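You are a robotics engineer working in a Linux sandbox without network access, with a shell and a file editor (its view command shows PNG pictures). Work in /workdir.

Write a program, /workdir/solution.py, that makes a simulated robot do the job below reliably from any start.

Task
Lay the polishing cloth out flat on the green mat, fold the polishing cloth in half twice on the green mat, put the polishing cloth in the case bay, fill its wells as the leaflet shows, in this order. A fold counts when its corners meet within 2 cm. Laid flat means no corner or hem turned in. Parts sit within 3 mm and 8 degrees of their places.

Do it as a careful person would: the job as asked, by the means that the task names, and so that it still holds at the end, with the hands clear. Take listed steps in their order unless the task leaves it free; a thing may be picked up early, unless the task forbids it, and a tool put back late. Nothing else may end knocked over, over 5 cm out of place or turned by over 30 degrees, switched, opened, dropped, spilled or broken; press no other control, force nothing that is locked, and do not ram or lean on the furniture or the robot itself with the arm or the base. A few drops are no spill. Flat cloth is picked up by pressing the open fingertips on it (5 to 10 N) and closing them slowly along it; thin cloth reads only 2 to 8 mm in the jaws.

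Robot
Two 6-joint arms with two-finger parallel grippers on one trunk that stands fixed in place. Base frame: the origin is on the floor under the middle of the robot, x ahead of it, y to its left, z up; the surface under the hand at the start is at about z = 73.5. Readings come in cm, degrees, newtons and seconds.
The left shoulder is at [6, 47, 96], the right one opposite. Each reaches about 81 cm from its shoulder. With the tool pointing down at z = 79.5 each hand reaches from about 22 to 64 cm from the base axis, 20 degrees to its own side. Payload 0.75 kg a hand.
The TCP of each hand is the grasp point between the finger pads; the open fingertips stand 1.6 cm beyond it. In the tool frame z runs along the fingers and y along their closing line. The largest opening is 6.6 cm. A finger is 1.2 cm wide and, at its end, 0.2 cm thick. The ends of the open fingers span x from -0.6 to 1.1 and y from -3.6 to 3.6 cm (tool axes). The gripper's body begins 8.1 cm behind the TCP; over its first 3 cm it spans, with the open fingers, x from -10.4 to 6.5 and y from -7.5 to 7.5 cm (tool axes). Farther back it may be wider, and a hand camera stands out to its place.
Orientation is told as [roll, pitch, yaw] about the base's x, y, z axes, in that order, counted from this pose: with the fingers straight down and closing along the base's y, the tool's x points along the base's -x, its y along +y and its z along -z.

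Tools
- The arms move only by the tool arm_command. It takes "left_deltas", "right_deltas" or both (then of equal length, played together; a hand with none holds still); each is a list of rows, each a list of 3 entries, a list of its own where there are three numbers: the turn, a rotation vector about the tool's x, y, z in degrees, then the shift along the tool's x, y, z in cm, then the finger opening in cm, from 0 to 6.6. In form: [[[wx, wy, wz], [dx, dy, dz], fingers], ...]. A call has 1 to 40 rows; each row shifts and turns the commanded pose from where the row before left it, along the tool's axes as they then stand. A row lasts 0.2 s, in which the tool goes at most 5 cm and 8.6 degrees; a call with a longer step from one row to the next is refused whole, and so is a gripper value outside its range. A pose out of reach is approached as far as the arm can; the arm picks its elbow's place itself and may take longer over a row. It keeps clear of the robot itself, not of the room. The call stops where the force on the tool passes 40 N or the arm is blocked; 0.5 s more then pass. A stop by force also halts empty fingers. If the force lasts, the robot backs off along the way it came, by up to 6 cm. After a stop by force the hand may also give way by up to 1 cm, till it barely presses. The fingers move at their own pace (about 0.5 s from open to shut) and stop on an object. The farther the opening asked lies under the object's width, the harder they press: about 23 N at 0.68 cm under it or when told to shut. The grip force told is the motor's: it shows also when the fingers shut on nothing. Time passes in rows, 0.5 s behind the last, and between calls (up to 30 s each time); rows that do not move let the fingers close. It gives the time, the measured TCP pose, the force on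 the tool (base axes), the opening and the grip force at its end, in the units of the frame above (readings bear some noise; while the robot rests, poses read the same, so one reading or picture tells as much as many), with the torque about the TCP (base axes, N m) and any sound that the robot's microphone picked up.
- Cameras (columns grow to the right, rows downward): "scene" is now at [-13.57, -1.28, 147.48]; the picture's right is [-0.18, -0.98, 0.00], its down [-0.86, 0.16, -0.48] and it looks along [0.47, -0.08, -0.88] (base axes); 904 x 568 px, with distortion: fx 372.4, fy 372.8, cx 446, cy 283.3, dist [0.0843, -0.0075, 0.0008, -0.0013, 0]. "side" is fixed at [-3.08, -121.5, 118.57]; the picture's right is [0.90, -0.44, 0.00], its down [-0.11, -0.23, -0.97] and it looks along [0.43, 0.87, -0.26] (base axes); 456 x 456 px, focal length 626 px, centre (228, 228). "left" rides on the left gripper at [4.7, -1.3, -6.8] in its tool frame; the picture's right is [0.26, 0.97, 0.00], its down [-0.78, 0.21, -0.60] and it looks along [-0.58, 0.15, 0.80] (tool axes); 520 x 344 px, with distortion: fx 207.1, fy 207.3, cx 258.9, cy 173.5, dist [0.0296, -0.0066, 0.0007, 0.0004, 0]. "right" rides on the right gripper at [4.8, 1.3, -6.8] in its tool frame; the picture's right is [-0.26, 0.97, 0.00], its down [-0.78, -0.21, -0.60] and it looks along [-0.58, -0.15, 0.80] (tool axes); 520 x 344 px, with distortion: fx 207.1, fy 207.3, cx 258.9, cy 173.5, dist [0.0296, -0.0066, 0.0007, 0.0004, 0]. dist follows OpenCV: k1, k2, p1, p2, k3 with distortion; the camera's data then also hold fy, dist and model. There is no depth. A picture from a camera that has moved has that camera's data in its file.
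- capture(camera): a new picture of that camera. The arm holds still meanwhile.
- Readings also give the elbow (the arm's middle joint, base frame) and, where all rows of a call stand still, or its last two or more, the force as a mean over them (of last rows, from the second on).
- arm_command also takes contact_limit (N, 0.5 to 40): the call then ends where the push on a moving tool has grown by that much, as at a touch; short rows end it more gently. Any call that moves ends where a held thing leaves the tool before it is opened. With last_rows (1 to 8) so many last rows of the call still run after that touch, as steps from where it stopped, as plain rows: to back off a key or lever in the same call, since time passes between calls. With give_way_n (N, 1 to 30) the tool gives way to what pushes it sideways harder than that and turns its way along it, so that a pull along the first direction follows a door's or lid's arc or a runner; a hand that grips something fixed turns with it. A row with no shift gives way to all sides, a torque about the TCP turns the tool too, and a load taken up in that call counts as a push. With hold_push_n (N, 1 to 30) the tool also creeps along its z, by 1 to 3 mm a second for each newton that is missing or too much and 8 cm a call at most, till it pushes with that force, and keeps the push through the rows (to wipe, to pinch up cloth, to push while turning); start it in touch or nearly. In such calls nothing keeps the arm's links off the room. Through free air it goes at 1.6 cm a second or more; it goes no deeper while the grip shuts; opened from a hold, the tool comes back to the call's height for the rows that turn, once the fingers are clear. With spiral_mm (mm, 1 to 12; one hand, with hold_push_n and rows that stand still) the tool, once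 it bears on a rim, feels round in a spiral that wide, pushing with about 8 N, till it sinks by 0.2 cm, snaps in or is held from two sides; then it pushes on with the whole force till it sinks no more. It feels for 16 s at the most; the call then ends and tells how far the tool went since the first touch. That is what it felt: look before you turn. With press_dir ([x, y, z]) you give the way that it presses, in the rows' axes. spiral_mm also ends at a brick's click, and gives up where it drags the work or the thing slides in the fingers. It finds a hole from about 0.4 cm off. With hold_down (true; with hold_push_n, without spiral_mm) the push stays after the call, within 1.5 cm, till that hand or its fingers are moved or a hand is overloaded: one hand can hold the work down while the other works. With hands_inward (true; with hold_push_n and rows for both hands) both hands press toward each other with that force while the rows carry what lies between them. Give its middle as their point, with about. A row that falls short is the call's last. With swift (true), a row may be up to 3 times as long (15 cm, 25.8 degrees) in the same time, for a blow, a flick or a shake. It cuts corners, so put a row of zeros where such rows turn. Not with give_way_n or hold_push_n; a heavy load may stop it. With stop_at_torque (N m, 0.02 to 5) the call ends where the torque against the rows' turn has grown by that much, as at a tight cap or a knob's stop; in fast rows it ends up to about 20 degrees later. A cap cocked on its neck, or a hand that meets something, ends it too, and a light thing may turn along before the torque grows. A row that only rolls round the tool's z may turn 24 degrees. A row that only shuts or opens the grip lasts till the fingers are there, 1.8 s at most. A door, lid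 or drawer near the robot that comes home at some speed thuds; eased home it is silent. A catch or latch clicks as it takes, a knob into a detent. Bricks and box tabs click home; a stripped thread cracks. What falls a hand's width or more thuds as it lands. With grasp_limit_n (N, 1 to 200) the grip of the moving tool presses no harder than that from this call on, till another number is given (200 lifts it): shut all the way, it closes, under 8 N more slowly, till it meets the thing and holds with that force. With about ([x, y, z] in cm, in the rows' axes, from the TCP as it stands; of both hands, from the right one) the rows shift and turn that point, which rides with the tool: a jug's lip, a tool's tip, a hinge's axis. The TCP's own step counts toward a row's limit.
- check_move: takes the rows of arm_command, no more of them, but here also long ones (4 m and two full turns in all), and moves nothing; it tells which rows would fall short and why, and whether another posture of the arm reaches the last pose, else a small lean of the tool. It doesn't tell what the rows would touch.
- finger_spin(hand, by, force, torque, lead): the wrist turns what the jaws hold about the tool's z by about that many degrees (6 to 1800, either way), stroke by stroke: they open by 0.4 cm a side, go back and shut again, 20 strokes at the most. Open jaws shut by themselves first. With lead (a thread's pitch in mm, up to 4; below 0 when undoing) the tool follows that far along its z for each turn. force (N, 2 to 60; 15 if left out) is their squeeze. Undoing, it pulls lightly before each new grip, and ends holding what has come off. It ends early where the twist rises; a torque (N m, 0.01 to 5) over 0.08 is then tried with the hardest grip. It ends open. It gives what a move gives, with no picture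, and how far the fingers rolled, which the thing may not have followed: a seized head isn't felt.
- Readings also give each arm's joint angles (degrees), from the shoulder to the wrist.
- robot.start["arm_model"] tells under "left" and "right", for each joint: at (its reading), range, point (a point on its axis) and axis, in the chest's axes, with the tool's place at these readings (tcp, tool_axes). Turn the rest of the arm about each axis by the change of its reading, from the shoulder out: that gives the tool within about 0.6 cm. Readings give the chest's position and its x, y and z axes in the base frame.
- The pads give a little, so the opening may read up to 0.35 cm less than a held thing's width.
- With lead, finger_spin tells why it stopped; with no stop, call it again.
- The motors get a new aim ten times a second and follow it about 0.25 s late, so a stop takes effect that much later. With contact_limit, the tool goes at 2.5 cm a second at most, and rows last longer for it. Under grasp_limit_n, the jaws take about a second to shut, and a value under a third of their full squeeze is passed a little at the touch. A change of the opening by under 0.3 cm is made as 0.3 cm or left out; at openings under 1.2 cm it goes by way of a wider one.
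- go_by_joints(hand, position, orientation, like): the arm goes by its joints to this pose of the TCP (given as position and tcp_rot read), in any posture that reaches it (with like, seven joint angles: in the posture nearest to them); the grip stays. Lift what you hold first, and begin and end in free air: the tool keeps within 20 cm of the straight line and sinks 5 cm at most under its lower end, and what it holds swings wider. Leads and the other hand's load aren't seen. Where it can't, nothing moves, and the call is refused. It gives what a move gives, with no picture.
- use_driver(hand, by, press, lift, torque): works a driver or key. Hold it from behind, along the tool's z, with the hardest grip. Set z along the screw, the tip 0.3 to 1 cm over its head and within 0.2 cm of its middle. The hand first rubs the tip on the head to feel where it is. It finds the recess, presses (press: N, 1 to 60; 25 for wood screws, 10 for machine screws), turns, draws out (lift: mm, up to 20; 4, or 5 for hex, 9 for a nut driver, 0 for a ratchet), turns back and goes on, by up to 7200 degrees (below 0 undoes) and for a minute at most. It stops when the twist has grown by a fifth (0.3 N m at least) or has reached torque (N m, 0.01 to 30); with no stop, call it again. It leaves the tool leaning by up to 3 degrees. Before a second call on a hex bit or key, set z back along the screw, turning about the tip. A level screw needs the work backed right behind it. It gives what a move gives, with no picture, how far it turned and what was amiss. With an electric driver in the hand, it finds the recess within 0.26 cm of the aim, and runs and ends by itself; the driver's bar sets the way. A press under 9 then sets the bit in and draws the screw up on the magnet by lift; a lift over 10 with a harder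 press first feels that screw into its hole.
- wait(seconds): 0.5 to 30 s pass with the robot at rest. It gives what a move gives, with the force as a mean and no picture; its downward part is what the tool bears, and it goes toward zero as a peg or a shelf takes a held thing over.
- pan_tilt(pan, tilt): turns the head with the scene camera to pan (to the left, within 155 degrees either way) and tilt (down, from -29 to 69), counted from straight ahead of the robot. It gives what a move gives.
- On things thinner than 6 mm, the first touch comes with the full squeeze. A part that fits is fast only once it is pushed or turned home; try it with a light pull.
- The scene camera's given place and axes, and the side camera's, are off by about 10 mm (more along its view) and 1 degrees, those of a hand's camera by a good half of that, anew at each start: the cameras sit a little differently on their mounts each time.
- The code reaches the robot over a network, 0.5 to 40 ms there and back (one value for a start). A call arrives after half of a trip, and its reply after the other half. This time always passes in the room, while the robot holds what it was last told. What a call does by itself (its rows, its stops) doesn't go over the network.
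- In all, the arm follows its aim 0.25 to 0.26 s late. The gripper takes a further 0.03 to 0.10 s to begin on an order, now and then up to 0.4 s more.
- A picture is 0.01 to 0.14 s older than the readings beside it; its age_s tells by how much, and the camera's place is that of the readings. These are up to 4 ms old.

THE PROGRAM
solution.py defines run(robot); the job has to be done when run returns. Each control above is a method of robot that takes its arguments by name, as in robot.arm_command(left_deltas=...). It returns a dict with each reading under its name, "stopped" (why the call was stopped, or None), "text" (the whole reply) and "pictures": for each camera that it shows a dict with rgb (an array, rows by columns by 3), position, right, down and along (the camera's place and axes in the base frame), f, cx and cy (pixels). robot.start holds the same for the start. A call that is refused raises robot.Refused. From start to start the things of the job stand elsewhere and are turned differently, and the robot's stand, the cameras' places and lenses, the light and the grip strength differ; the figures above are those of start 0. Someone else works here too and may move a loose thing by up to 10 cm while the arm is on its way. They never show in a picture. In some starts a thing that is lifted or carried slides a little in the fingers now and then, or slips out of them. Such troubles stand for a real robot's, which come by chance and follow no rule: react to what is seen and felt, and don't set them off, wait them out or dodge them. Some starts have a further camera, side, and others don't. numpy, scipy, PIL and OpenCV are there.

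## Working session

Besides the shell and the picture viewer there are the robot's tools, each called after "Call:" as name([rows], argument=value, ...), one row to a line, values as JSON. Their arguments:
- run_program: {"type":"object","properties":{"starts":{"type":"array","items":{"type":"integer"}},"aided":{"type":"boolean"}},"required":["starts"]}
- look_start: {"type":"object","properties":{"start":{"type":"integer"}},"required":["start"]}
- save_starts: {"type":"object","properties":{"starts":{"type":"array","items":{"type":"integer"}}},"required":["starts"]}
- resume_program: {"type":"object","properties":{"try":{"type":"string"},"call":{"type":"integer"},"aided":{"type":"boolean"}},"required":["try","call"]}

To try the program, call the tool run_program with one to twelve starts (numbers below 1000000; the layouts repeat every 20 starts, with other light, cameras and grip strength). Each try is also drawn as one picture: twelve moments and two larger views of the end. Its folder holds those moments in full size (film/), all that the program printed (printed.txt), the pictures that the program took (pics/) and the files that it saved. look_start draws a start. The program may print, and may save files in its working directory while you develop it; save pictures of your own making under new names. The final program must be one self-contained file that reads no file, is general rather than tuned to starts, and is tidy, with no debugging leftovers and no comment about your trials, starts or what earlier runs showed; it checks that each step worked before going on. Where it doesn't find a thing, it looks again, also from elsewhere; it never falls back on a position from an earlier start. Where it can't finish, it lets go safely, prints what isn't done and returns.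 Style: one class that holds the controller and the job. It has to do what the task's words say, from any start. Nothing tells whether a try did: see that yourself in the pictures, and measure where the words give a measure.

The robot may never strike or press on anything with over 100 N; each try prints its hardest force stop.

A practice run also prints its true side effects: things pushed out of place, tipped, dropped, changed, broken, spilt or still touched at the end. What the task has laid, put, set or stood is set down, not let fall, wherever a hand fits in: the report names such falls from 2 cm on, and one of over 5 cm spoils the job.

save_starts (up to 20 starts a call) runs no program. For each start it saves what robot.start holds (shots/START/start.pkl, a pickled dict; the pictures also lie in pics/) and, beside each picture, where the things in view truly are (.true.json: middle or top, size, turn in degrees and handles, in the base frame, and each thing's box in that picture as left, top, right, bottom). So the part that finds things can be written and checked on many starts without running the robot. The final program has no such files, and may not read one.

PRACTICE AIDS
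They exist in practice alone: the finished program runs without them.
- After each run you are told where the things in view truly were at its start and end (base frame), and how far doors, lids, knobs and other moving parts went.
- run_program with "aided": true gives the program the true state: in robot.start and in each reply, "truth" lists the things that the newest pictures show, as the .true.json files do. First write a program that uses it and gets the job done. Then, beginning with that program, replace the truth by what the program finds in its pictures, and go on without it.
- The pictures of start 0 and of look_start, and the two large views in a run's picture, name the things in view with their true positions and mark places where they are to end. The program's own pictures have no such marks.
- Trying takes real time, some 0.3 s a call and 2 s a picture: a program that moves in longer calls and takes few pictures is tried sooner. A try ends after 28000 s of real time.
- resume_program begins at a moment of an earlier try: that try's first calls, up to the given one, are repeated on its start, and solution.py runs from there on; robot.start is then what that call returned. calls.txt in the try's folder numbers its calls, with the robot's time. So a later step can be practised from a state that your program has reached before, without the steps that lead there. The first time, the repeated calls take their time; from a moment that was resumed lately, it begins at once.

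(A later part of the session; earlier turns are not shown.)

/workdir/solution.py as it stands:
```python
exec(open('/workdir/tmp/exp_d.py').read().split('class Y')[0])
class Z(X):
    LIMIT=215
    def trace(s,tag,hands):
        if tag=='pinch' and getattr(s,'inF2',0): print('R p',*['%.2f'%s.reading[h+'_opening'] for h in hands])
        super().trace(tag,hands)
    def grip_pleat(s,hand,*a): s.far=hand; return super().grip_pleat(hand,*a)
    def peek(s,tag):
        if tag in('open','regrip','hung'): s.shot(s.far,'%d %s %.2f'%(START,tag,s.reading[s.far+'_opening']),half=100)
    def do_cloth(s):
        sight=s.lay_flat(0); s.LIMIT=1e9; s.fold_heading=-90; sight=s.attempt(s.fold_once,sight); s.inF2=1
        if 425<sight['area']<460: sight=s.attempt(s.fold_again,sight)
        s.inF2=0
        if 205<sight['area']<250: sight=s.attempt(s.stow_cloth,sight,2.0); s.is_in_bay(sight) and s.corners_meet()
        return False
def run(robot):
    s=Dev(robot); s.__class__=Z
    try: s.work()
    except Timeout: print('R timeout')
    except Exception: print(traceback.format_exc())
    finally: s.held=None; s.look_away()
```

```bash
cd /workdir && for i in $(seq 20 70); do d=$(ls -d runs/$(printf %03d $i)_* | head -1); echo "== $d: $(grep -v '^\s*$' $d/solution.py | grep -v '^import\|^from' | tr '\n' ' ' | sed 's/  */ /g' | cut -c1-330)"; done
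```

```text
== runs/020_start0: def run(robot): s=Dev.restore(robot,'015_start0',5) y=np.clip(3,s.mat[1]-1.5,s.mat[1]+1.5) o,cs,A=s.see_cloth() if not s.take_corners({'right':near(cs,s.on_mat(-15,-15)),'left':near(cs,s.on_mat(-15,15))}): return xn=s.mat[0]-16 s.hang(xn+11,y,26,1) span=s.draw_taut(xn+11,y,33,26.7,1); print('span',span); s.snap('hung') for run_,
== runs/021_start0: def fmt(s,ks): return ' '.join(f"| {(k['tip']-s.mat)[:2].round(1)} y{k['yaw']:.0f} a{k['angle']:.0f} d{s.corner_doubt(k):.1f}" for k in ks) def run(robot): s=Dev.restore(robot,'015_start0',7) c=s.corners(); far={'left':c[3],'right':c[2]} mid=(c[3]+c[2])/2; ac=unit(at_height(c[3]-c[2],0)); fw=np.cross(ac,UP) G=lambda d,z,span,way
== runs/022_start0: def run(robot): s=Dev.restore(robot,'020_start0',7) y=np.clip(3,s.mat[1]-1.5,s.mat[1]+1.5) xn=s.mat[0]-16; span=28.4 H=lambda x,z,l=25:s.hem_stations(xn+x,y,z,span,1,l) for run_,x0,path,speed in ((11,-6,((12,19),(22,7),(28,4)),4.6),(0.1,-10,((-10,24),(10,15),(22,7),(28,4)),2.5),(13,-6,((18,16),(28,4)),4.9),(0.1,-6,((12,19),(22,7
== runs/023_start0: def run(robot): s=Dev.restore(robot,'015_start0',5) o,cs,A=s.see_cloth(); c=s.corners() m={'left':(c[0]+c[3])/2,'right':(c[1]+c[2])/2}; ac=unit(at_height(m['left']-m['right'],0)) pts={h:at_height(m[h]-ac*SIDE[h]*1.0,MAT_Z+0.1) for h in HANDS} S=lambda:{h:level_spot(s,h,pts[h],heading(ac)) for h in HANDS} s.approach({h:(p+UP*16,s
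== runs/024_start0: def run(robot): s=Dev.restore(robot,'023_start0',10) o,cs,A=s.see_cloth(); T=lambda x,y:near(cs,s.on_mat(x,y))['tip'] m={'left':(T(5,15)+T(5,-15))/2-vec(.5,0,0),'right':(T(-11,15)+T(-11,-15))/2}; ac=unit(at_height(m['left']-m['right'],0)) pts={h:at_height(m[h]-ac*SIDE[h]*1.3,MAT_Z+0.2) for h in HANDS} S={'left':level_spot(s,'lef
== runs/025_start0: def run(robot): s=Dev.restore(robot,'023_start0',10) h='right'; p=s.mat+vec(-9.75,-9.6,12.2); R=tool_axes(-177.5,-26) start={h:s.station(h)}; end={h:s.station(h,p,R)}; print(start,end) st=[start]+[{h:(at_height(q,max(q[2],TRAVEL_Z)),y,l) for h,(q,y,l) in pl.items()} for pl in (start,end)] ways=s.ways_along(st)+[{h:(p,R,None)}] f
== runs/026_start0: def run(robot): s=Dev.restore(robot,'023_start0',10) o,cs,A=s.see_cloth(); s.trace('parked',HANDS); T=lambda x,y:near(cs,s.on_mat(x,y))['tip'] m={'left':(T(5,15)+T(5,-15))/2-vec(.5,0,0),'right':(T(-11,15)+T(-11,-15))/2}; ac=unit(at_height(m['left']-m['right'],0)) pts={h:at_height(m[h]-ac*SIDE[h]*1.3,MAT_Z+0.2) for h in HANDS} S=
== runs/027_start0: def run(robot): s=Dev.restore(robot,'023_start0',10) o,cs,A=s.see_cloth(); T=lambda x,y:near(cs,s.on_mat(x,y))['tip'] a,b=T(5,15),T(5,-15); inward=np.cross(UP,unit(a-b)); h='left' for f,lean,op,tilt,push in ((0.2,8,4.4,4,2.2),(0.55,30,4.4,4,2.2)): e=a+(b-a)*f plough(s,{h:edge_spot(s,h,e,inward,heading(b-a),lean,op,tilt)},{h:inwa
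== runs/028_start0: def run(robot): s=Dev.restore(robot,'023_start0',10); v=variant() o,cs,A=s.see_cloth(); T=lambda x,y:near(cs,s.on_mat(x,y)); h='left' a,b=T(5,15)['tip']-vec(.6,0,0),T(5,-15)['tip']-vec(.5,0,0); inward=np.cross(UP,unit(a-b)) if v==0: s.take_corners({h:T(5,15)},2.0); s.shot(h,'up'); p,R=s.aim(h) s.move(h,p+UP*4+vec(-1,-1,0),R,step
== runs/029_start0: def run(robot): s=Dev.restore(robot,'023_start0',10); v=variant() o,cs,A=s.see_cloth(); T=lambda x,y:near(cs,s.on_mat(x,y)); h='left' a,b=T(5,15)['tip']-vec(.6,0,0),T(5,-15)['tip']-vec(.5,0,0); inward=np.cross(UP,unit(a-b)) if v==0: s.take_corners({h:T(5,15)},2.0); s.shot(h,'up'); p,R=s.aim(h) s.move(h,p+UP*4+vec(-1,-1,0),R,step
== runs/030_start0: def run(robot): s=Dev.restore(robot,'023_start0',10); h='right' o,cs,A=s.see_cloth(); T=lambda x,y:near(cs,s.on_mat(x,y))['tip'] a,b=T(-11,15),T(-11,-15); inward=np.cross(unit(a-b),UP) p=at_height((a+b)/2+inward*1.3,MAT_Z+0.1) pinch(s,{h:level_spot(s,h,p,heading(inward))},5.2) R=s.aim(h)[1] for dx,z in ((1,6),(4,12),(8,18),(10,2
== runs/031_start0: def run(robot): s=Dev.restore(robot,'023_start0',10); h='right' o,cs,A=s.see_cloth(); T=lambda x,y:near(cs,s.on_mat(x,y))['tip'] a,b=T(-11,15),T(-11,-15); inward=np.cross(unit(a-b),UP) p=at_height((a+b)/2+inward*1.3,MAT_Z+0.1) pinch(s,{h:level_spot(s,h,p,heading(inward))},5.2) yaw=heading(inward) for dx,z in ((1,6),(3,12),(5,18)
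== runs/032_start0: def run(robot): s=Dev.restore(robot,'015_start0',5) o,cs,A=s.see_cloth(); c=s.corners() m={'left':(c[0]+c[3])/2,'right':(c[1]+c[2])/2}; ac=unit(at_height(m['left']-m['right'],0)) pts={h:at_height(m[h]-ac*SIDE[h]*1.0,MAT_Z+0.1) for h in HANDS} S=lambda:{h:level_spot(s,h,pts[h],heading(ac)) for h in HANDS} s.approach({h:(p+UP*16,s
== runs/033_start0: def run(robot): s=Dev.restore(robot,'015_start0',5) o,cs,A=s.see_cloth(); c=s.corners() m={'left':(c[0]+c[3])/2,'right':(c[1]+c[2])/2}; ac=unit(at_height(m['left']-m['right'],0)) pts={h:at_height(m[h]-ac*SIDE[h]*1.0,MAT_Z+0.1) for h in HANDS} S=lambda:{h:level_spot(s,h,pts[h],heading(ac)) for h in HANDS} s.approach({h:(p+UP*16,s
== runs/034_start0: def run(robot): s=Dev.restore(robot,'033_start0',9) o,cs,A=s.see_cloth(); K={'left':near(cs,s.on_mat(-18,-9)),'right':near(cs,s.on_mat(-4.5,-16))} inset={'left':1.8,'right':1.8} take(s,K,inset,{'left':0,'right':0},{'left':32,'right':0},5.2) for h in HANDS: s.shot(h,h) s.snap('taken') p={h:s.pose(h)[0] for h in HANDS}; c=(p['left
== runs/035_start0: def run(robot): s=Dev.restore(robot,'033_start0',9); v=variant(); h='left' c=s.corners(); a,b=(c[0]+c[3])/2,(c[1]+c[2])/2; inward=np.cross(UP,unit(at_height(a-b,0))) inset,extra,lean=((0.9,1.3,24),(0.0,0.8,24))[v] p=at_height(a+(b-a)*0.4+inward*inset,MAT_Z+0.3); R=tool_axes(heading(-inward),lean) s.approach({h:(p+UP*14,R)},OPEN)
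== runs/036_start0: def run(robot): s=Dev.restore(robot,'033_start0',9); v=variant(); h='left' c=s.corners(); a,b=(c[0]+c[3])/2,(c[1]+c[2])/2; inward=np.cross(UP,unit(at_height(a-b,0))) inset,extra,lean=((0.9,1.3,24),(0.0,0.8,24))[v] p=at_height(a+(b-a)*0.4+inward*inset,MAT_Z+0.3); R=tool_axes(heading(-inward),lean) s.approach({h:(p+UP*14,R)},OPEN)
== runs/037_start0: def run(robot): s=Dev.restore(robot,'023_start0',10); h='right' o,cs,A=s.see_cloth(); T=lambda x,y:near(cs,s.on_mat(x,y))['tip'] a,b=T(-11,15),T(-11,-15); inward=np.cross(unit(a-b),UP) p=at_height((a+b)/2+inward*1.2,MAT_Z+0.3); hem=p+inward*13 q=hem+vec(6,10,11); s.approach({'left':(q,s.leaning('left',q,-110))},OPEN) pinch(s,{h:
== runs/038_start0: def run(robot): s=Dev.restore(robot,'023_start0',10); h='right'; v=variant() op,z,d=((5.0,3,5.5),(6.4,5,7))[v] o,cs,A=s.see_cloth(); T=lambda x,y:near(cs,s.on_mat(x,y))['tip'] a,b=T(-11,15),T(-11,-15); inward=np.cross(unit(a-b),UP); along=unit(a-b) p=at_height((a+b)/2+inward*0.7,MAT_Z+0.3) pinch(s,{h:level_spot(s,h,p,heading(inw
== runs/039_start0: def run(robot): s=Dev.restore(robot,'023_start0',10); h='right'; v=variant() op,z,d=((5.0,3,5.5),(6.4,5,7))[v] o,cs,A=s.see_cloth(); T=lambda x,y:near(cs,s.on_mat(x,y))['tip'] a,b=T(-11,15),T(-11,-15); inward=np.cross(unit(a-b),UP); along=unit(a-b) p=at_height((a+b)/2+inward*0.7,MAT_Z+0.3) pinch(s,{h:level_spot(s,h,p,heading(inw
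== runs/040_start0: def run(robot): s=Dev.restore(robot,'023_start0',10); h='right'; v=variant() op,z,d,ins=((4.6,1.2,6.5,1.0),(4.6,2.5,6,0.7))[v] o,cs,A=s.see_cloth(); T=lambda x,y:near(cs,s.on_mat(x,y))['tip'] a,b=T(-11,15),T(-11,-15); inward=np.cross(unit(a-b),UP); along=unit(a-b) e=o[norm(o-(a+b)/2).argmin()] p=at_height(e+inward*ins,MAT_Z+0.3)
== runs/041_start0: def run(robot): s=Dev.restore(robot,'023_start0',10); h='right'; v=variant() op,z,d,ins=((4.6,1.2,6.5,1.0),(4.6,2.5,6,0.7))[v] o,cs,A=s.see_cloth(); T=lambda x,y:near(cs,s.on_mat(x,y))['tip'] a,b=T(-11,15),T(-11,-15); inward=np.cross(unit(a-b),UP); along=unit(a-b) e=o[norm(o-(a+b)/2).argmin()] p=at_height(e+inward*ins,MAT_Z+0.3)
== runs/042_start0: def run(robot): s=Dev.restore(robot,'023_start0',10); v=variant() o,cs,A=s.see_cloth(); T=lambda x,y:near(cs,s.on_mat(x,y))['tip'] a,b=T(-11,15),T(-11,-15); inward=np.cross(unit(a-b),UP); along=unit(a-b) if v==0: h='left'; p=at_height(a-along*2.5+inward*1.0,MAT_Z+0.2) pinch(s,{h:level_spot(s,h,p,heading(inward),(0,),0)},4.0) s.m
== runs/043_start0: def run(robot): s=Dev.restore(robot,'023_start0',10); v=variant() o,cs,A=s.see_cloth(); T=lambda x,y:near(cs,s.on_mat(x,y))['tip'] a,b=T(-11,15),T(-11,-15); inward=np.cross(unit(a-b),UP); along=unit(a-b) if v==0: h='left'; p=at_height(a-along*2.5+inward*1.0,MAT_Z+0.2) pinch(s,{h:level_spot(s,h,p,heading(inward),(0,),0)},4.0) s.m
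== runs/044_start0: def run(robot): s=Dev.restore(robot,'023_start0',10); v=variant() o,cs,A=s.see_cloth(); T=lambda x,y:near(cs,s.on_mat(x,y))['tip'] a,b=T(-11,15),T(-11,-15); inward=np.cross(unit(a-b),UP); along=unit(a-b) if v==0: h='left'; p=at_height(a-along*2.5+inward*1.0,MAT_Z+0.2) pinch(s,{h:level_spot(s,h,p,heading(inward),(0,),0)},4.0) s.m
== runs/045_start0: def run(robot): s=Dev.restore(robot,'023_start0',10); v=variant() o,cs,A=s.see_cloth(); T=lambda x,y:near(cs,s.on_mat(x,y))['tip'] a,b=T(-11,15),T(-11,-15); inward=np.cross(unit(a-b),UP); along=unit(a-b) d,inset=((1.2,0.05),(1.8,0.3),(1.8,0.05))[v]; h='left' hem=at_height(T(4,15)+T(4,-15),0)/2+UP*MAT_Z; fold=(a+b)/2 S=lambda p:l
== runs/046_start0: def run(robot): s=Dev.restore(robot,'023_start0',10); v=variant() o,cs,A=s.see_cloth(); T=lambda x,y:near(cs,s.on_mat(x,y))['tip'] a,b=T(-11,15),T(-11,-15); inward=np.cross(unit(a-b),UP); along=unit(a-b) d,inset=((1.2,0.05),(1.8,0.3),(1.8,0.05))[v]; h='left' hem=at_height(T(4,15)+T(4,-15),0)/2+UP*MAT_Z; fold=(a+b)/2 S=lambda p:l
== runs/047_start0: def run(robot): s=Dev.restore(robot,'015_start0',5) o,cs,A=s.see_cloth(); T=lambda x,y:near(cs,s.on_mat(x,y))['tip']; c=s.corners() tm={'left':(c[0]+c[3])/2,'right':(c[1]+c[2])/2} m={h:(T(-15,15*SIDE[h])+T(15,15*SIDE[h]))/2 for h in HANDS}; ac=unit(m['left']-m['right']); inw={h:-ac*SIDE[h] for h in HANDS} s.approach({h:(m[h]+UP*
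== runs/048_start0: def run(robot): s=Dev.restore(robot,'015_start0',5); v=variant() o,cs,A=s.see_cloth(); T=lambda x,y:near(cs,s.on_mat(x,y))['tip']; c=s.corners() tm={'left':(c[0]+c[3])/2,'right':(c[1]+c[2])/2} m={h:(T(-15,15*SIDE[h])+T(15,15*SIDE[h]))/2 for h in HANDS}; ac=unit(m['left']-m['right']); inw={h:-ac*SIDE[h] for h in HANDS} s.approach
== runs/049_start0: def run(robot): s=Dev.restore(robot,'015_start0',5); v=variant() o,cs,A=s.see_cloth(); T=lambda x,y:near(cs,s.on_mat(x,y))['tip']; c=s.corners() tm={'left':(c[0]+c[3])/2,'right':(c[1]+c[2])/2} m={h:(T(-15,15*SIDE[h])+T(15,15*SIDE[h]))/2 for h in HANDS}; ac=unit(m['left']-m['right']); inw={h:-ac*SIDE[h] for h in HANDS} s.approach
== runs/050_start0: def run(robot): s=Dev.restore(robot,'015_start0',5) fold1(s) 
== runs/051_start0: def run(robot): s=Dev.restore(robot,'050_start0',8); v=variant() o,cs,A=s.see_cloth() c,psi=fold2_pinch(s,cs) fold2_lay(s,c,psi) 
== runs/052_start0: def run(robot): s=Dev.restore(robot,'050_start0',8); v=variant() o,cs,A=s.see_cloth() c,psi=fold2_pinch(s,cs) fold2_lay(s,c,psi) 
== runs/053_start0: def run(robot): s=Dev.restore(robot,'050_start0',8); v=variant() o,cs,A=s.see_cloth() c,psi=fold2_pinch(s,cs,d=(1.0,1.4)[v],inset=0.05) fold2_lay(s,c,psi) 
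== runs/054_start0: def run(robot): s=Dev.restore(robot,'050_start0',8); v=variant() o,cs,A=s.see_cloth() c,psi=fold2_pinch(s,cs,d=(1.0,1.4)[v],inset=0.05) fold2_lay(s,c,psi) 
== runs/055_start0: def run(robot): s=Dev.restore(robot,'054_start0',13); v=variant(); h='right' o,cs,A=s.see_cloth(); ctr=at_height(o.mean(0),MAT_Z); T=lambda x,y:near(cs,ctr+vec(x,y,0))['tip'] a,b=T(-7,7),T(-7,-7); along=unit(a-b); inw=np.cross(along,UP); m=(a+b)/2; yaw=heading(along) s.approach({h:(m+UP*7,tool_axes(yaw))},5.6) m=edge_at(s,s.look
== runs/056_start0: def run(robot): s=Dev.restore(robot,'054_start0',13); v=variant(); h='right' o,cs,A=s.see_cloth(); ctr=at_height(o.mean(0),MAT_Z); T=lambda x,y:near(cs,ctr+vec(x,y,0))['tip'] a,b=T(-7,7),T(-7,-7); along=unit(a-b); inw=np.cross(along,UP); m=(a+b)/2; yaw=heading(along) s.approach({h:(m+UP*7,tool_axes(yaw))},5.6) m=edge_at(s,s.look
== runs/057_start0: def run(robot): s=Dev.restore(robot,'054_start0',13); v=variant(); h='right' o,cs,A=s.see_cloth(); ctr=at_height(o.mean(0),MAT_Z); T=lambda x,y:near(cs,ctr+vec(x,y,0))['tip'] a,b=T(-7,7),T(-7,-7); along=unit(a-b); inw=np.cross(along,UP); m=(a+b)/2; yaw=heading(along) s.approach({h:(m+UP*7,tool_axes(yaw))},5.6) m=edge_at(s,s.look
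== runs/058_start0: def run(robot): s=Dev.restore(robot,'054_start0',13); v=variant(); h='right' o,cs,A=s.see_cloth(); ctr=at_height(o.mean(0),MAT_Z); T=lambda x,y:near(cs,ctr+vec(x,y,0))['tip'] a,b=T(-7,7),T(-7,-7); along=unit(a-b); inw=np.cross(along,UP); m=(a+b)/2; yaw=heading(along) s.approach({h:(m+UP*7,tool_axes(yaw))},5.6) m=edge_at(s,s.look
== runs/059_start0: def run(robot): s=Dev.restore(robot,'054_start0',13); v=variant(); h='right' o,cs,A=s.see_cloth(); ctr=at_height(o.mean(0),MAT_Z); T=lambda x,y:near(cs,ctr+vec(x,y,0))['tip'] a,b=T(-7,7),T(-7,-7); along=unit(a-b); inw=np.cross(along,UP); m=(a+b)/2; yaw=heading(along) s.approach({h:(m+UP*7,tool_axes(yaw))},5.6) m=edge_at(s,s.look
== runs/060_start0: def run(robot): s=Dev.restore(robot,'054_start0',13); v=variant(); h='right' o,cs,A=s.see_cloth(); ctr=at_height(o.mean(0),MAT_Z); T=lambda x,y:near(cs,ctr+vec(x,y,0))['tip'] a,b=T(-7,7),T(-7,-7); along=unit(a-b); inw=np.cross(along,UP); m=(a+b)/2; yaw=heading(along) s.approach({h:(m+UP*7,tool_axes(yaw))},5.6) m=edge_at(s,s.look
== runs/061_start0: def run(robot): s=Dev.restore(robot,'050_start0',8); v=variant() o,cs,A=s.see_cloth() if v<2: fold2_across(s,cs,(2.6,3.4)[v]) else: fold2_pinch(s,cs,1.4,0.05) fold2_lay2(s) 
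== runs/062_start0: def run(robot): s=Dev.restore(robot,'050_start0',8); v=variant() o,cs,A=s.see_cloth() if v<2: fold2_across(s,cs,(2.6,3.4)[v]) else: fold2_pinch(s,cs,1.4,0.05) fold2_lay2(s) 
== runs/063_start0: def run(robot): s=Dev.restore(robot,'050_start0',8); v=variant() o,cs,A=s.see_cloth() if v<2: fold2_across(s,cs,(2.6,3.4)[v]) else: fold2_pinch(s,cs,1.4,0.05) fold2_lay2(s) 
== runs/064_start0: def run(robot): s=Dev.restore(robot,'050_start0',8); v=variant() o,cs,A=s.see_cloth() fold2_pinch(s,cs,1.4,0.05,(1.3,1.7,2.1)[v]) fold2_lay2(s) 
== runs/065_start0: def run(robot): s=Dev.restore(robot,'050_start0',8); v=variant() o,cs,A=s.see_cloth() fold2_pinch(s,cs,1.4,0.05,(1.3,1.7,2.1)[v]) fold2_lay2(s) 
== runs/066_start0: def run(robot): s=Dev.restore(robot,'050_start0',8); v=variant() o,cs,A=s.see_cloth() fold2_pinch(s,cs,1.4,0.05,(1.3,1.7,2.1)[v]) fold2_lay2(s) 
== runs/067_start0: def run(robot): s=Dev(robot); s.setup(); s.true_obstacles(); print(len(s.obstacles)) try: r=s.lay_flat() if not r: return print('RESULT not flat') if not s.fold_once(r): s.put_down(); return print('RESULT fold1 failed') r=s.see_cloth(); c=s.corners(); d=min(max(norm(c[0]-c[3]),norm(c[1]-c[2])),max(norm(c[0]-c[1]),norm(c[3]-c[2])
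== runs/068_start0: def run(robot): s=Dev.restore(robot,'067_start0',6) out=[] def pic(h,tag): cam=s.look(h); out.append((tag,dict(cam,rgb=np.clip(cam['rgb'],0,255).astype(np.uint8)),s.robot.truth,s.reading[h+'_opening'])) pickle.dump((s.mat,s.mat_axes,s.offset(),out),open('data.pkl','wb')); s.trace(tag,[h]) h='right' try: for tag,p,yaw,lean in (('
== runs/069_start23: def run(robot): s=Dev(robot); s.setup(); s.true_obstacles() out=[]; T=[t for t in robot.start['truth']] def pic(h,tag): cam=s.look(h); out.append((tag,dict(cam,rgb=np.clip(cam['rgb'],0,255).astype(np.uint8)),s.robot.truth,s.reading['right_opening'])) pickle.dump((s.mat,s.mat_axes,s.offset(),s.mount,out),open('data.pkl','wb')) h=
== runs/070_start0: def run(robot): s=Dev.restore(robot,'067_start0',6) try: s.survey() p=s.in_case(-13,-8,90); s.approach({'right':(p,s.leaning('right',p,0))},OPEN); s.look_at_case('right',(18,9,4,2)) for name in PARTS: if s.take_part(name): s.insert_part(name) else: print('FAILED to take',name); break s.places.update(s.seats()) s.park(); parts_tr
```

```bash
cd /workdir && cat runs/034_start0/solution.py | tail -30; cut -c1-260 runs/034_start0/printed.txt | head -30; ls runs/034_start0; echo; tail -22 runs/028_start0/solution.py; cut -c1-260 runs/028_start0/printed.txt | head; echo; tail -25 runs/021_start0/solution.py;  cut -c1-260 runs/021_start0/printed.txt | head -30
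```

```text
import sys; sys.path.insert(0,'/workdir')
from dev import *
from dev import print
def run(robot):
    s=Dev.restore(robot,'033_start0',9)
    o,cs,A=s.see_cloth(); K={'left':near(cs,s.on_mat(-18,-9)),'right':near(cs,s.on_mat(-4.5,-16))}
    inset={'left':1.8,'right':1.8}
    take(s,K,inset,{'left':0,'right':0},{'left':32,'right':0},5.2)
    for h in HANDS: s.shot(h,h)
    s.snap('taken')
    p={h:s.pose(h)[0] for h in HANDS}; c=(p['left']+p['right'])/2; psi=heading(p['left']-p['right']); g=s.hand_gap()
    H=lambda c,psi,z,span,l=32:pair(s,c,psi,span,z,{'left':psi-135,'right':psi-45},l)
    a=toward(psi-90); P=s.on_mat(-15,-2); u=toward(0)
    print(s.carry([H(c+a*3,psi,10,g),H(c+a*6,psi-20,22,g),H(P+u*2,90,31,g)],2))
    span=taut(s,lambda sp:H(P+u*2,90,31,sp),g,4,1.6); print('gap',g,'span',span); s.snap('hung'); view(s,'side','hung',at_height(P,MAT_Z+17),20); view(s,'scene','hung',at_height(P,MAT_Z+17),20)
    s.carry([H(P-u*4,90,30,span)],1); s.robot.wait(seconds=1)
    print(s.carry([H(P+u*x,90,z,span) for x,z in ((10,21),(20,12.5))],3))
    s.carry([H(P+u*16,90,12,span)],2)
    cam=s.snap('half'); view(s,'side','half',at_height(P+u*10,MAT_Z+6),16); cs=s.corners_of(s.cloth_outline(cam))
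    G={h:near(cs,P+toward(90)*SIDE[h]*7.5) for h in HANDS}; print({h:(k['tip']-s.mat,k['yaw']) for h,k in G.items()})
    q={h:G[h]['tip']+toward(G[h]['yaw'])*inset[h] for h in HANDS}; c=(q['left']+q['right'])/2; psi=heading(q['left']-q['right']); u=toward(psi-90)
    print(s.carry([H(c+u*x,psi,z,span) for x,z in ((12,10),(5,5),(1,2))],2))
    goal={h:(at_height(c+toward(psi)*SIDE[h]*span/2,MAT_Z+1.2),s.aim(h)[1]) for h in HANDS}
    for _ in range(3): s.steer(goal)
    s.trace('placed',HANDS); print({h:goal[h][0]-s.mat for h in HANDS}); s.snap('placed')
    for h in HANDS: s.shot(h,h)
    s.let_go(*HANDS)
    for h in HANDS: s.shot(h,h,goal[h][0])
    s.see_cloth(); spread(s)
calls.txt
cu_00.png
cu_01.png
cu_02.png
cu_03.png
cu_04.png
cu_05.png
cu_06.png
cu_07.png
cu_08.png
film
film.png
log.txt
pics
printed.txt
snap_10.pkl
snap_11.pkl
snap_12.pkl
snap_13.pkl
snap_14.pkl
snap_15.pkl
solution.py
state_10.pkl
state_11.pkl
state_12.pkl
state_13.pkl
state_14.pkl
state_15.pkl
top_10.png
top_11.png
top_12.png
top_13.png
top_14.png
top_15.png

    s=Dev.restore(robot,'023_start0',10); v=variant()
    o,cs,A=s.see_cloth(); T=lambda x,y:near(cs,s.on_mat(x,y)); h='left'
    a,b=T(5,15)['tip']-vec(.6,0,0),T(5,-15)['tip']-vec(.5,0,0); inward=np.cross(UP,unit(a-b))
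    if v==0:
        s.take_corners({h:T(5,15)},2.0); s.shot(h,'up'); p,R=s.aim(h)
        s.move(h,p+UP*4+vec(-1,-1,0),R,step=1); s.shot(h,'up 6',half=110); s.snap('up')
        s.move(h,at_height(p,MAT_Z+1),R,step=1); s.let_go(h); s.shot(h,'let go',p,70)
        s.see_cloth()
    else:
        e=a+(b-a)*0.3; op=5.5; tilt=10
        p,R=edge_spot(s,h,e,inward,heading(b-a),14,op,tilt,1.2)
        s.approach({h:(p+UP*14,R)},op); refit(s,h)
        s.approach({h:(p+UP*4,R)},op); s.touch_down({h:(p,R)}); s.trace('pressed',[h]); s.shot(h,'pressed',half=90)
        q=s.aim(h)[0]
        for d in (2.5,4,5.5):
            s.move(h,q+inward*d+UP*0.3,s.aim(h)[1],step=0.5); s.trace('pushed',[h]); s.shot(h,f'push {d}',half=90)
        q,R=s.aim(h); outer=q-inward*op/2-UP*op/2*np.sin(np.radians(tilt))
        s.play(s.route([{h:(outer+(q-outer)*(1-f)+UP*0.3,R,op*(1-f))} for f in np.linspace(0.1,1,10)],1)); s.grip({h:[0,0]}); s.trace('closed',[h])
        s.move(h,s.pose(h)[0]+UP*3,R,0,step=1,rest=2); s.trace('up',[h]); s.shot(h,'up',half=90)
        p,R=s.aim(h); s.move(h,p+UP*5,R,step=1); s.snap('up')
        s.move(h,at_height(e+inward*1,MAT_Z+1.2),R,step=1); s.let_go(h); s.shot(h,'let go',e,70)
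        s.see_cloth()

def run(robot):
    s=Dev.restore(robot,'015_start0',7)
    c=s.corners(); far={'left':c[3],'right':c[2]}
    mid=(c[3]+c[2])/2; ac=unit(at_height(c[3]-c[2],0)); fw=np.cross(ac,UP)
    G=lambda d,z,span,way:{h:s.held_station(h,at_height(mid+ac*SIDE[h]*span/2+fw*d,MAT_Z+z),heading(fw)-SIDE[h]*(90-45*way)) for h in HANDS}
    s.carry([G(-4,9,27,1),G(2,4,27.3,1),G(3,2.5,27.3,1)],1.5)
    s.trace('over',HANDS)
    s.let_go(*HANDS)
    o,cs,A=s.see_cloth()
    if not s.take_corners({h:near(cs,far[h]+fw*7) for h in HANDS}): return
    g=s.hand_gap(); print('gap',g)
    s.carry([G(2,8,g,-1),G(-7,15,g,-1),G(-15,17,g,-1),G(-17,13,g,-1)],1.5)
    for span in np.arange(g,g+6,0.7):
        s.carry([G(-17,13,span,-1)],1)
        if span-s.hand_gap()>1.9: break
    span=s.hand_gap()-0.4; print('span',span)
    s.carry([G(-17,13,span,-1)],1)
    cam=s.snap('back'); cs=s.corners_of(s.cloth_outline(cam)); print(fmt(s,[near(cs,far[h]) for h in HANDS]))
    c=s.corners(); mid=(c[3]+c[2])/2; ac=unit(at_height(c[3]-c[2],0)); fw=np.cross(ac,UP)
    s.carry([G(-12,11,span,-1),G(-7,6,span,-1),G(-4,2.5,span,-1),G(-2,1.4,span,-1)],1.5)
    for i in range(3): s.steer({h:(G(-0.7-(2-i)*0.4,1,span,-1)[h][0],s.aim(h)[1]) for h in HANDS})
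    s.trace('down',HANDS); s.snap('down')
    s.let_go(*HANDS)
    for h in HANDS: s.shot(h,h,far[h],50)
    s.see_cloth(); c=s.corners(); print('off',c[0]-c[3],c[1]-c[2])
```

```bash
cd /workdir && cut -c1-300 runs/034_start0/log.txt | head -50; python3 - <<'E'
import glob,cv2,numpy as np
a=[cv2.resize(cv2.imread(f)[:, 150:560],(250,250)) for f in sorted(glob.glob('runs/034_start0/top_*.png'))]
b=[cv2.imread(f) for f in sorted(glob.glob('runs/034_start0/cu_*.png'))]
b+= [b[0]*0]*(12-len(b))
cv2.imwrite('tmp/m.png',np.vstack([np.hstack(a),np.hstack(b[:6]),np.hstack(b[6:])]))
E
```

```text
[151] SNAP 10 see t=207.6 [[9.7, 10.3, 0.2], [-4.8, -15.4, 0.2], [-5.0, -15.9, 0.9], [9.3, 10.0, 1.0]] top 74.7 open 0.52
    area 453 | [ -4.5 -16. ] y106 a94 b0.2 r32,16 d0.2 | [10.4 10.2] y-166 a86 b0.4 r16,32 d0.4 | [-3.1 17.6] y-75 a89 b0.5 r32,17 d0.5 | [-17.8  -8.8] y14 a86 b0.5 r16,32 d0.6
left hand view None
right hand view (array([-0.38,  0.11,  0.  ]), np.float64(-0.8350567328537437))
[165] pressed t=225.8 | l at [-16.   -8.8  -0.1] lag [-0.2  0.2 -0.8] yaw 13 lean 32 F [-6.6, 12.6, 10.1] op 5.22 gf 0.9 | r at [ -5.3 -14.1   0.1] lag [-0.3  0.2 -0.8] yaw 105 lean 0 F [-14.6, -15.2, 11.9] op 5.31 gf 2.6
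[166] closed t=231.5 | l at [-15.9  -8.9  -0.1] lag [-0.3  0.2 -0.8] yaw 14 lean 32 F [-5.6, 9.6, 7.5] op 0.38 gf 6.7 | r at [ -5.4 -13.9   0.1] lag [-0.3  0.  -0.8] yaw 106 lean 0 F [-9.3, -9.2, 10.7] op 0.46 gf 2.1
[168] pinch t=234.1 | l at [-16.   -8.2   1.4] lag [-0.1 -0.2  0.9] yaw 14 lean 32 F [2.3, -6.3, -5.5] op 0.35 gf 6.4 | r at [ -5.8 -14.2   0.6] lag [0.4 0.1 1.4] yaw 106 lean 1 F [5.4, 7.1, -5.1] op 0.13 gf 23.2
[171] SNAP 11 taken t=234.1 [[9.1, 10.2, 0.1], [-5.7, -14.4, 0.7], [-6.5, -14.0, 0.5], [8.6, 9.6, 0.9]] top 77.2 open 0.46
True
gap 11.830879459474152 span 12.708685410023397
[178] SNAP 12 hung t=243.3 [[-10.0, -6.4, 2.9], [-13.3, -8.9, 30.0], [-13.2, -6.2, 31.5], [-7.9, -0.9, 3.3]] top 105.6 open 0.11
True
[185] SNAP 13 half t=250.9 [[-16.0, -6.7, 0.7], [1.3, -9.0, 10.6], [3.4, -5.7, 7.5], [-14.7, 5.5, 0.1]] top 86.1 open 0.39
{'left': (array([-13.3 ,  12.27,   0.1 ]), np.float64(-57.69958466545724)), 'right': (array([-15.61,  -6.59,   0.1 ]), np.float64(41.53072121258648))}
True
[190] placed t=256.4 | l at [-12.8   8.9   1.1] lag [-0.1  0.7 -0.6] yaw -52 lean 20 F [-1.8, 0.0, 1.6] op 0.3 gf 5.7 | r at [-14.4  -3.5   0.9] lag [ 0.2 -0.3  0.7] yaw 38 lean 30 F [5.0, 10.3, -5.0] op 0.11 gf 23.4
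{'left': array([-12.55,   8.99,   1.2 ]), 'right': array([-14.06,  -3.63,   1.2 ])}
[191] SNAP 14 placed t=256.4 [[-16.0, -6.8, 0.3], [-13.9, -4.3, 0.9], [-11.4, -1.4, 1.2], [-14.8, 5.2, 0.1]] top 78.2 open 0.29
[199] SNAP 15 see t=263.5 [[-15.8, -7.1, 0.5], [-14.8, -4.3, 0.7], [-11.1, -1.9, 1.4], [-14.9, 5.2, 0.1]] top 78.1 open 0.31
    area 285 | [-15.7  -7.2] y42 a89 b0.3 r14,20 d0.2 | [ 1.3 10.8] y-131 a92 b0.4 r11,11 d0.3 | [-13.1  12.3] y-62 a93 b0.4 r10,10 d0.5 | [-1.7 -7. ] y129 a109 b0.3 r8,14 d0.9
SPREAD 3d 12.34 2d 12.33
```

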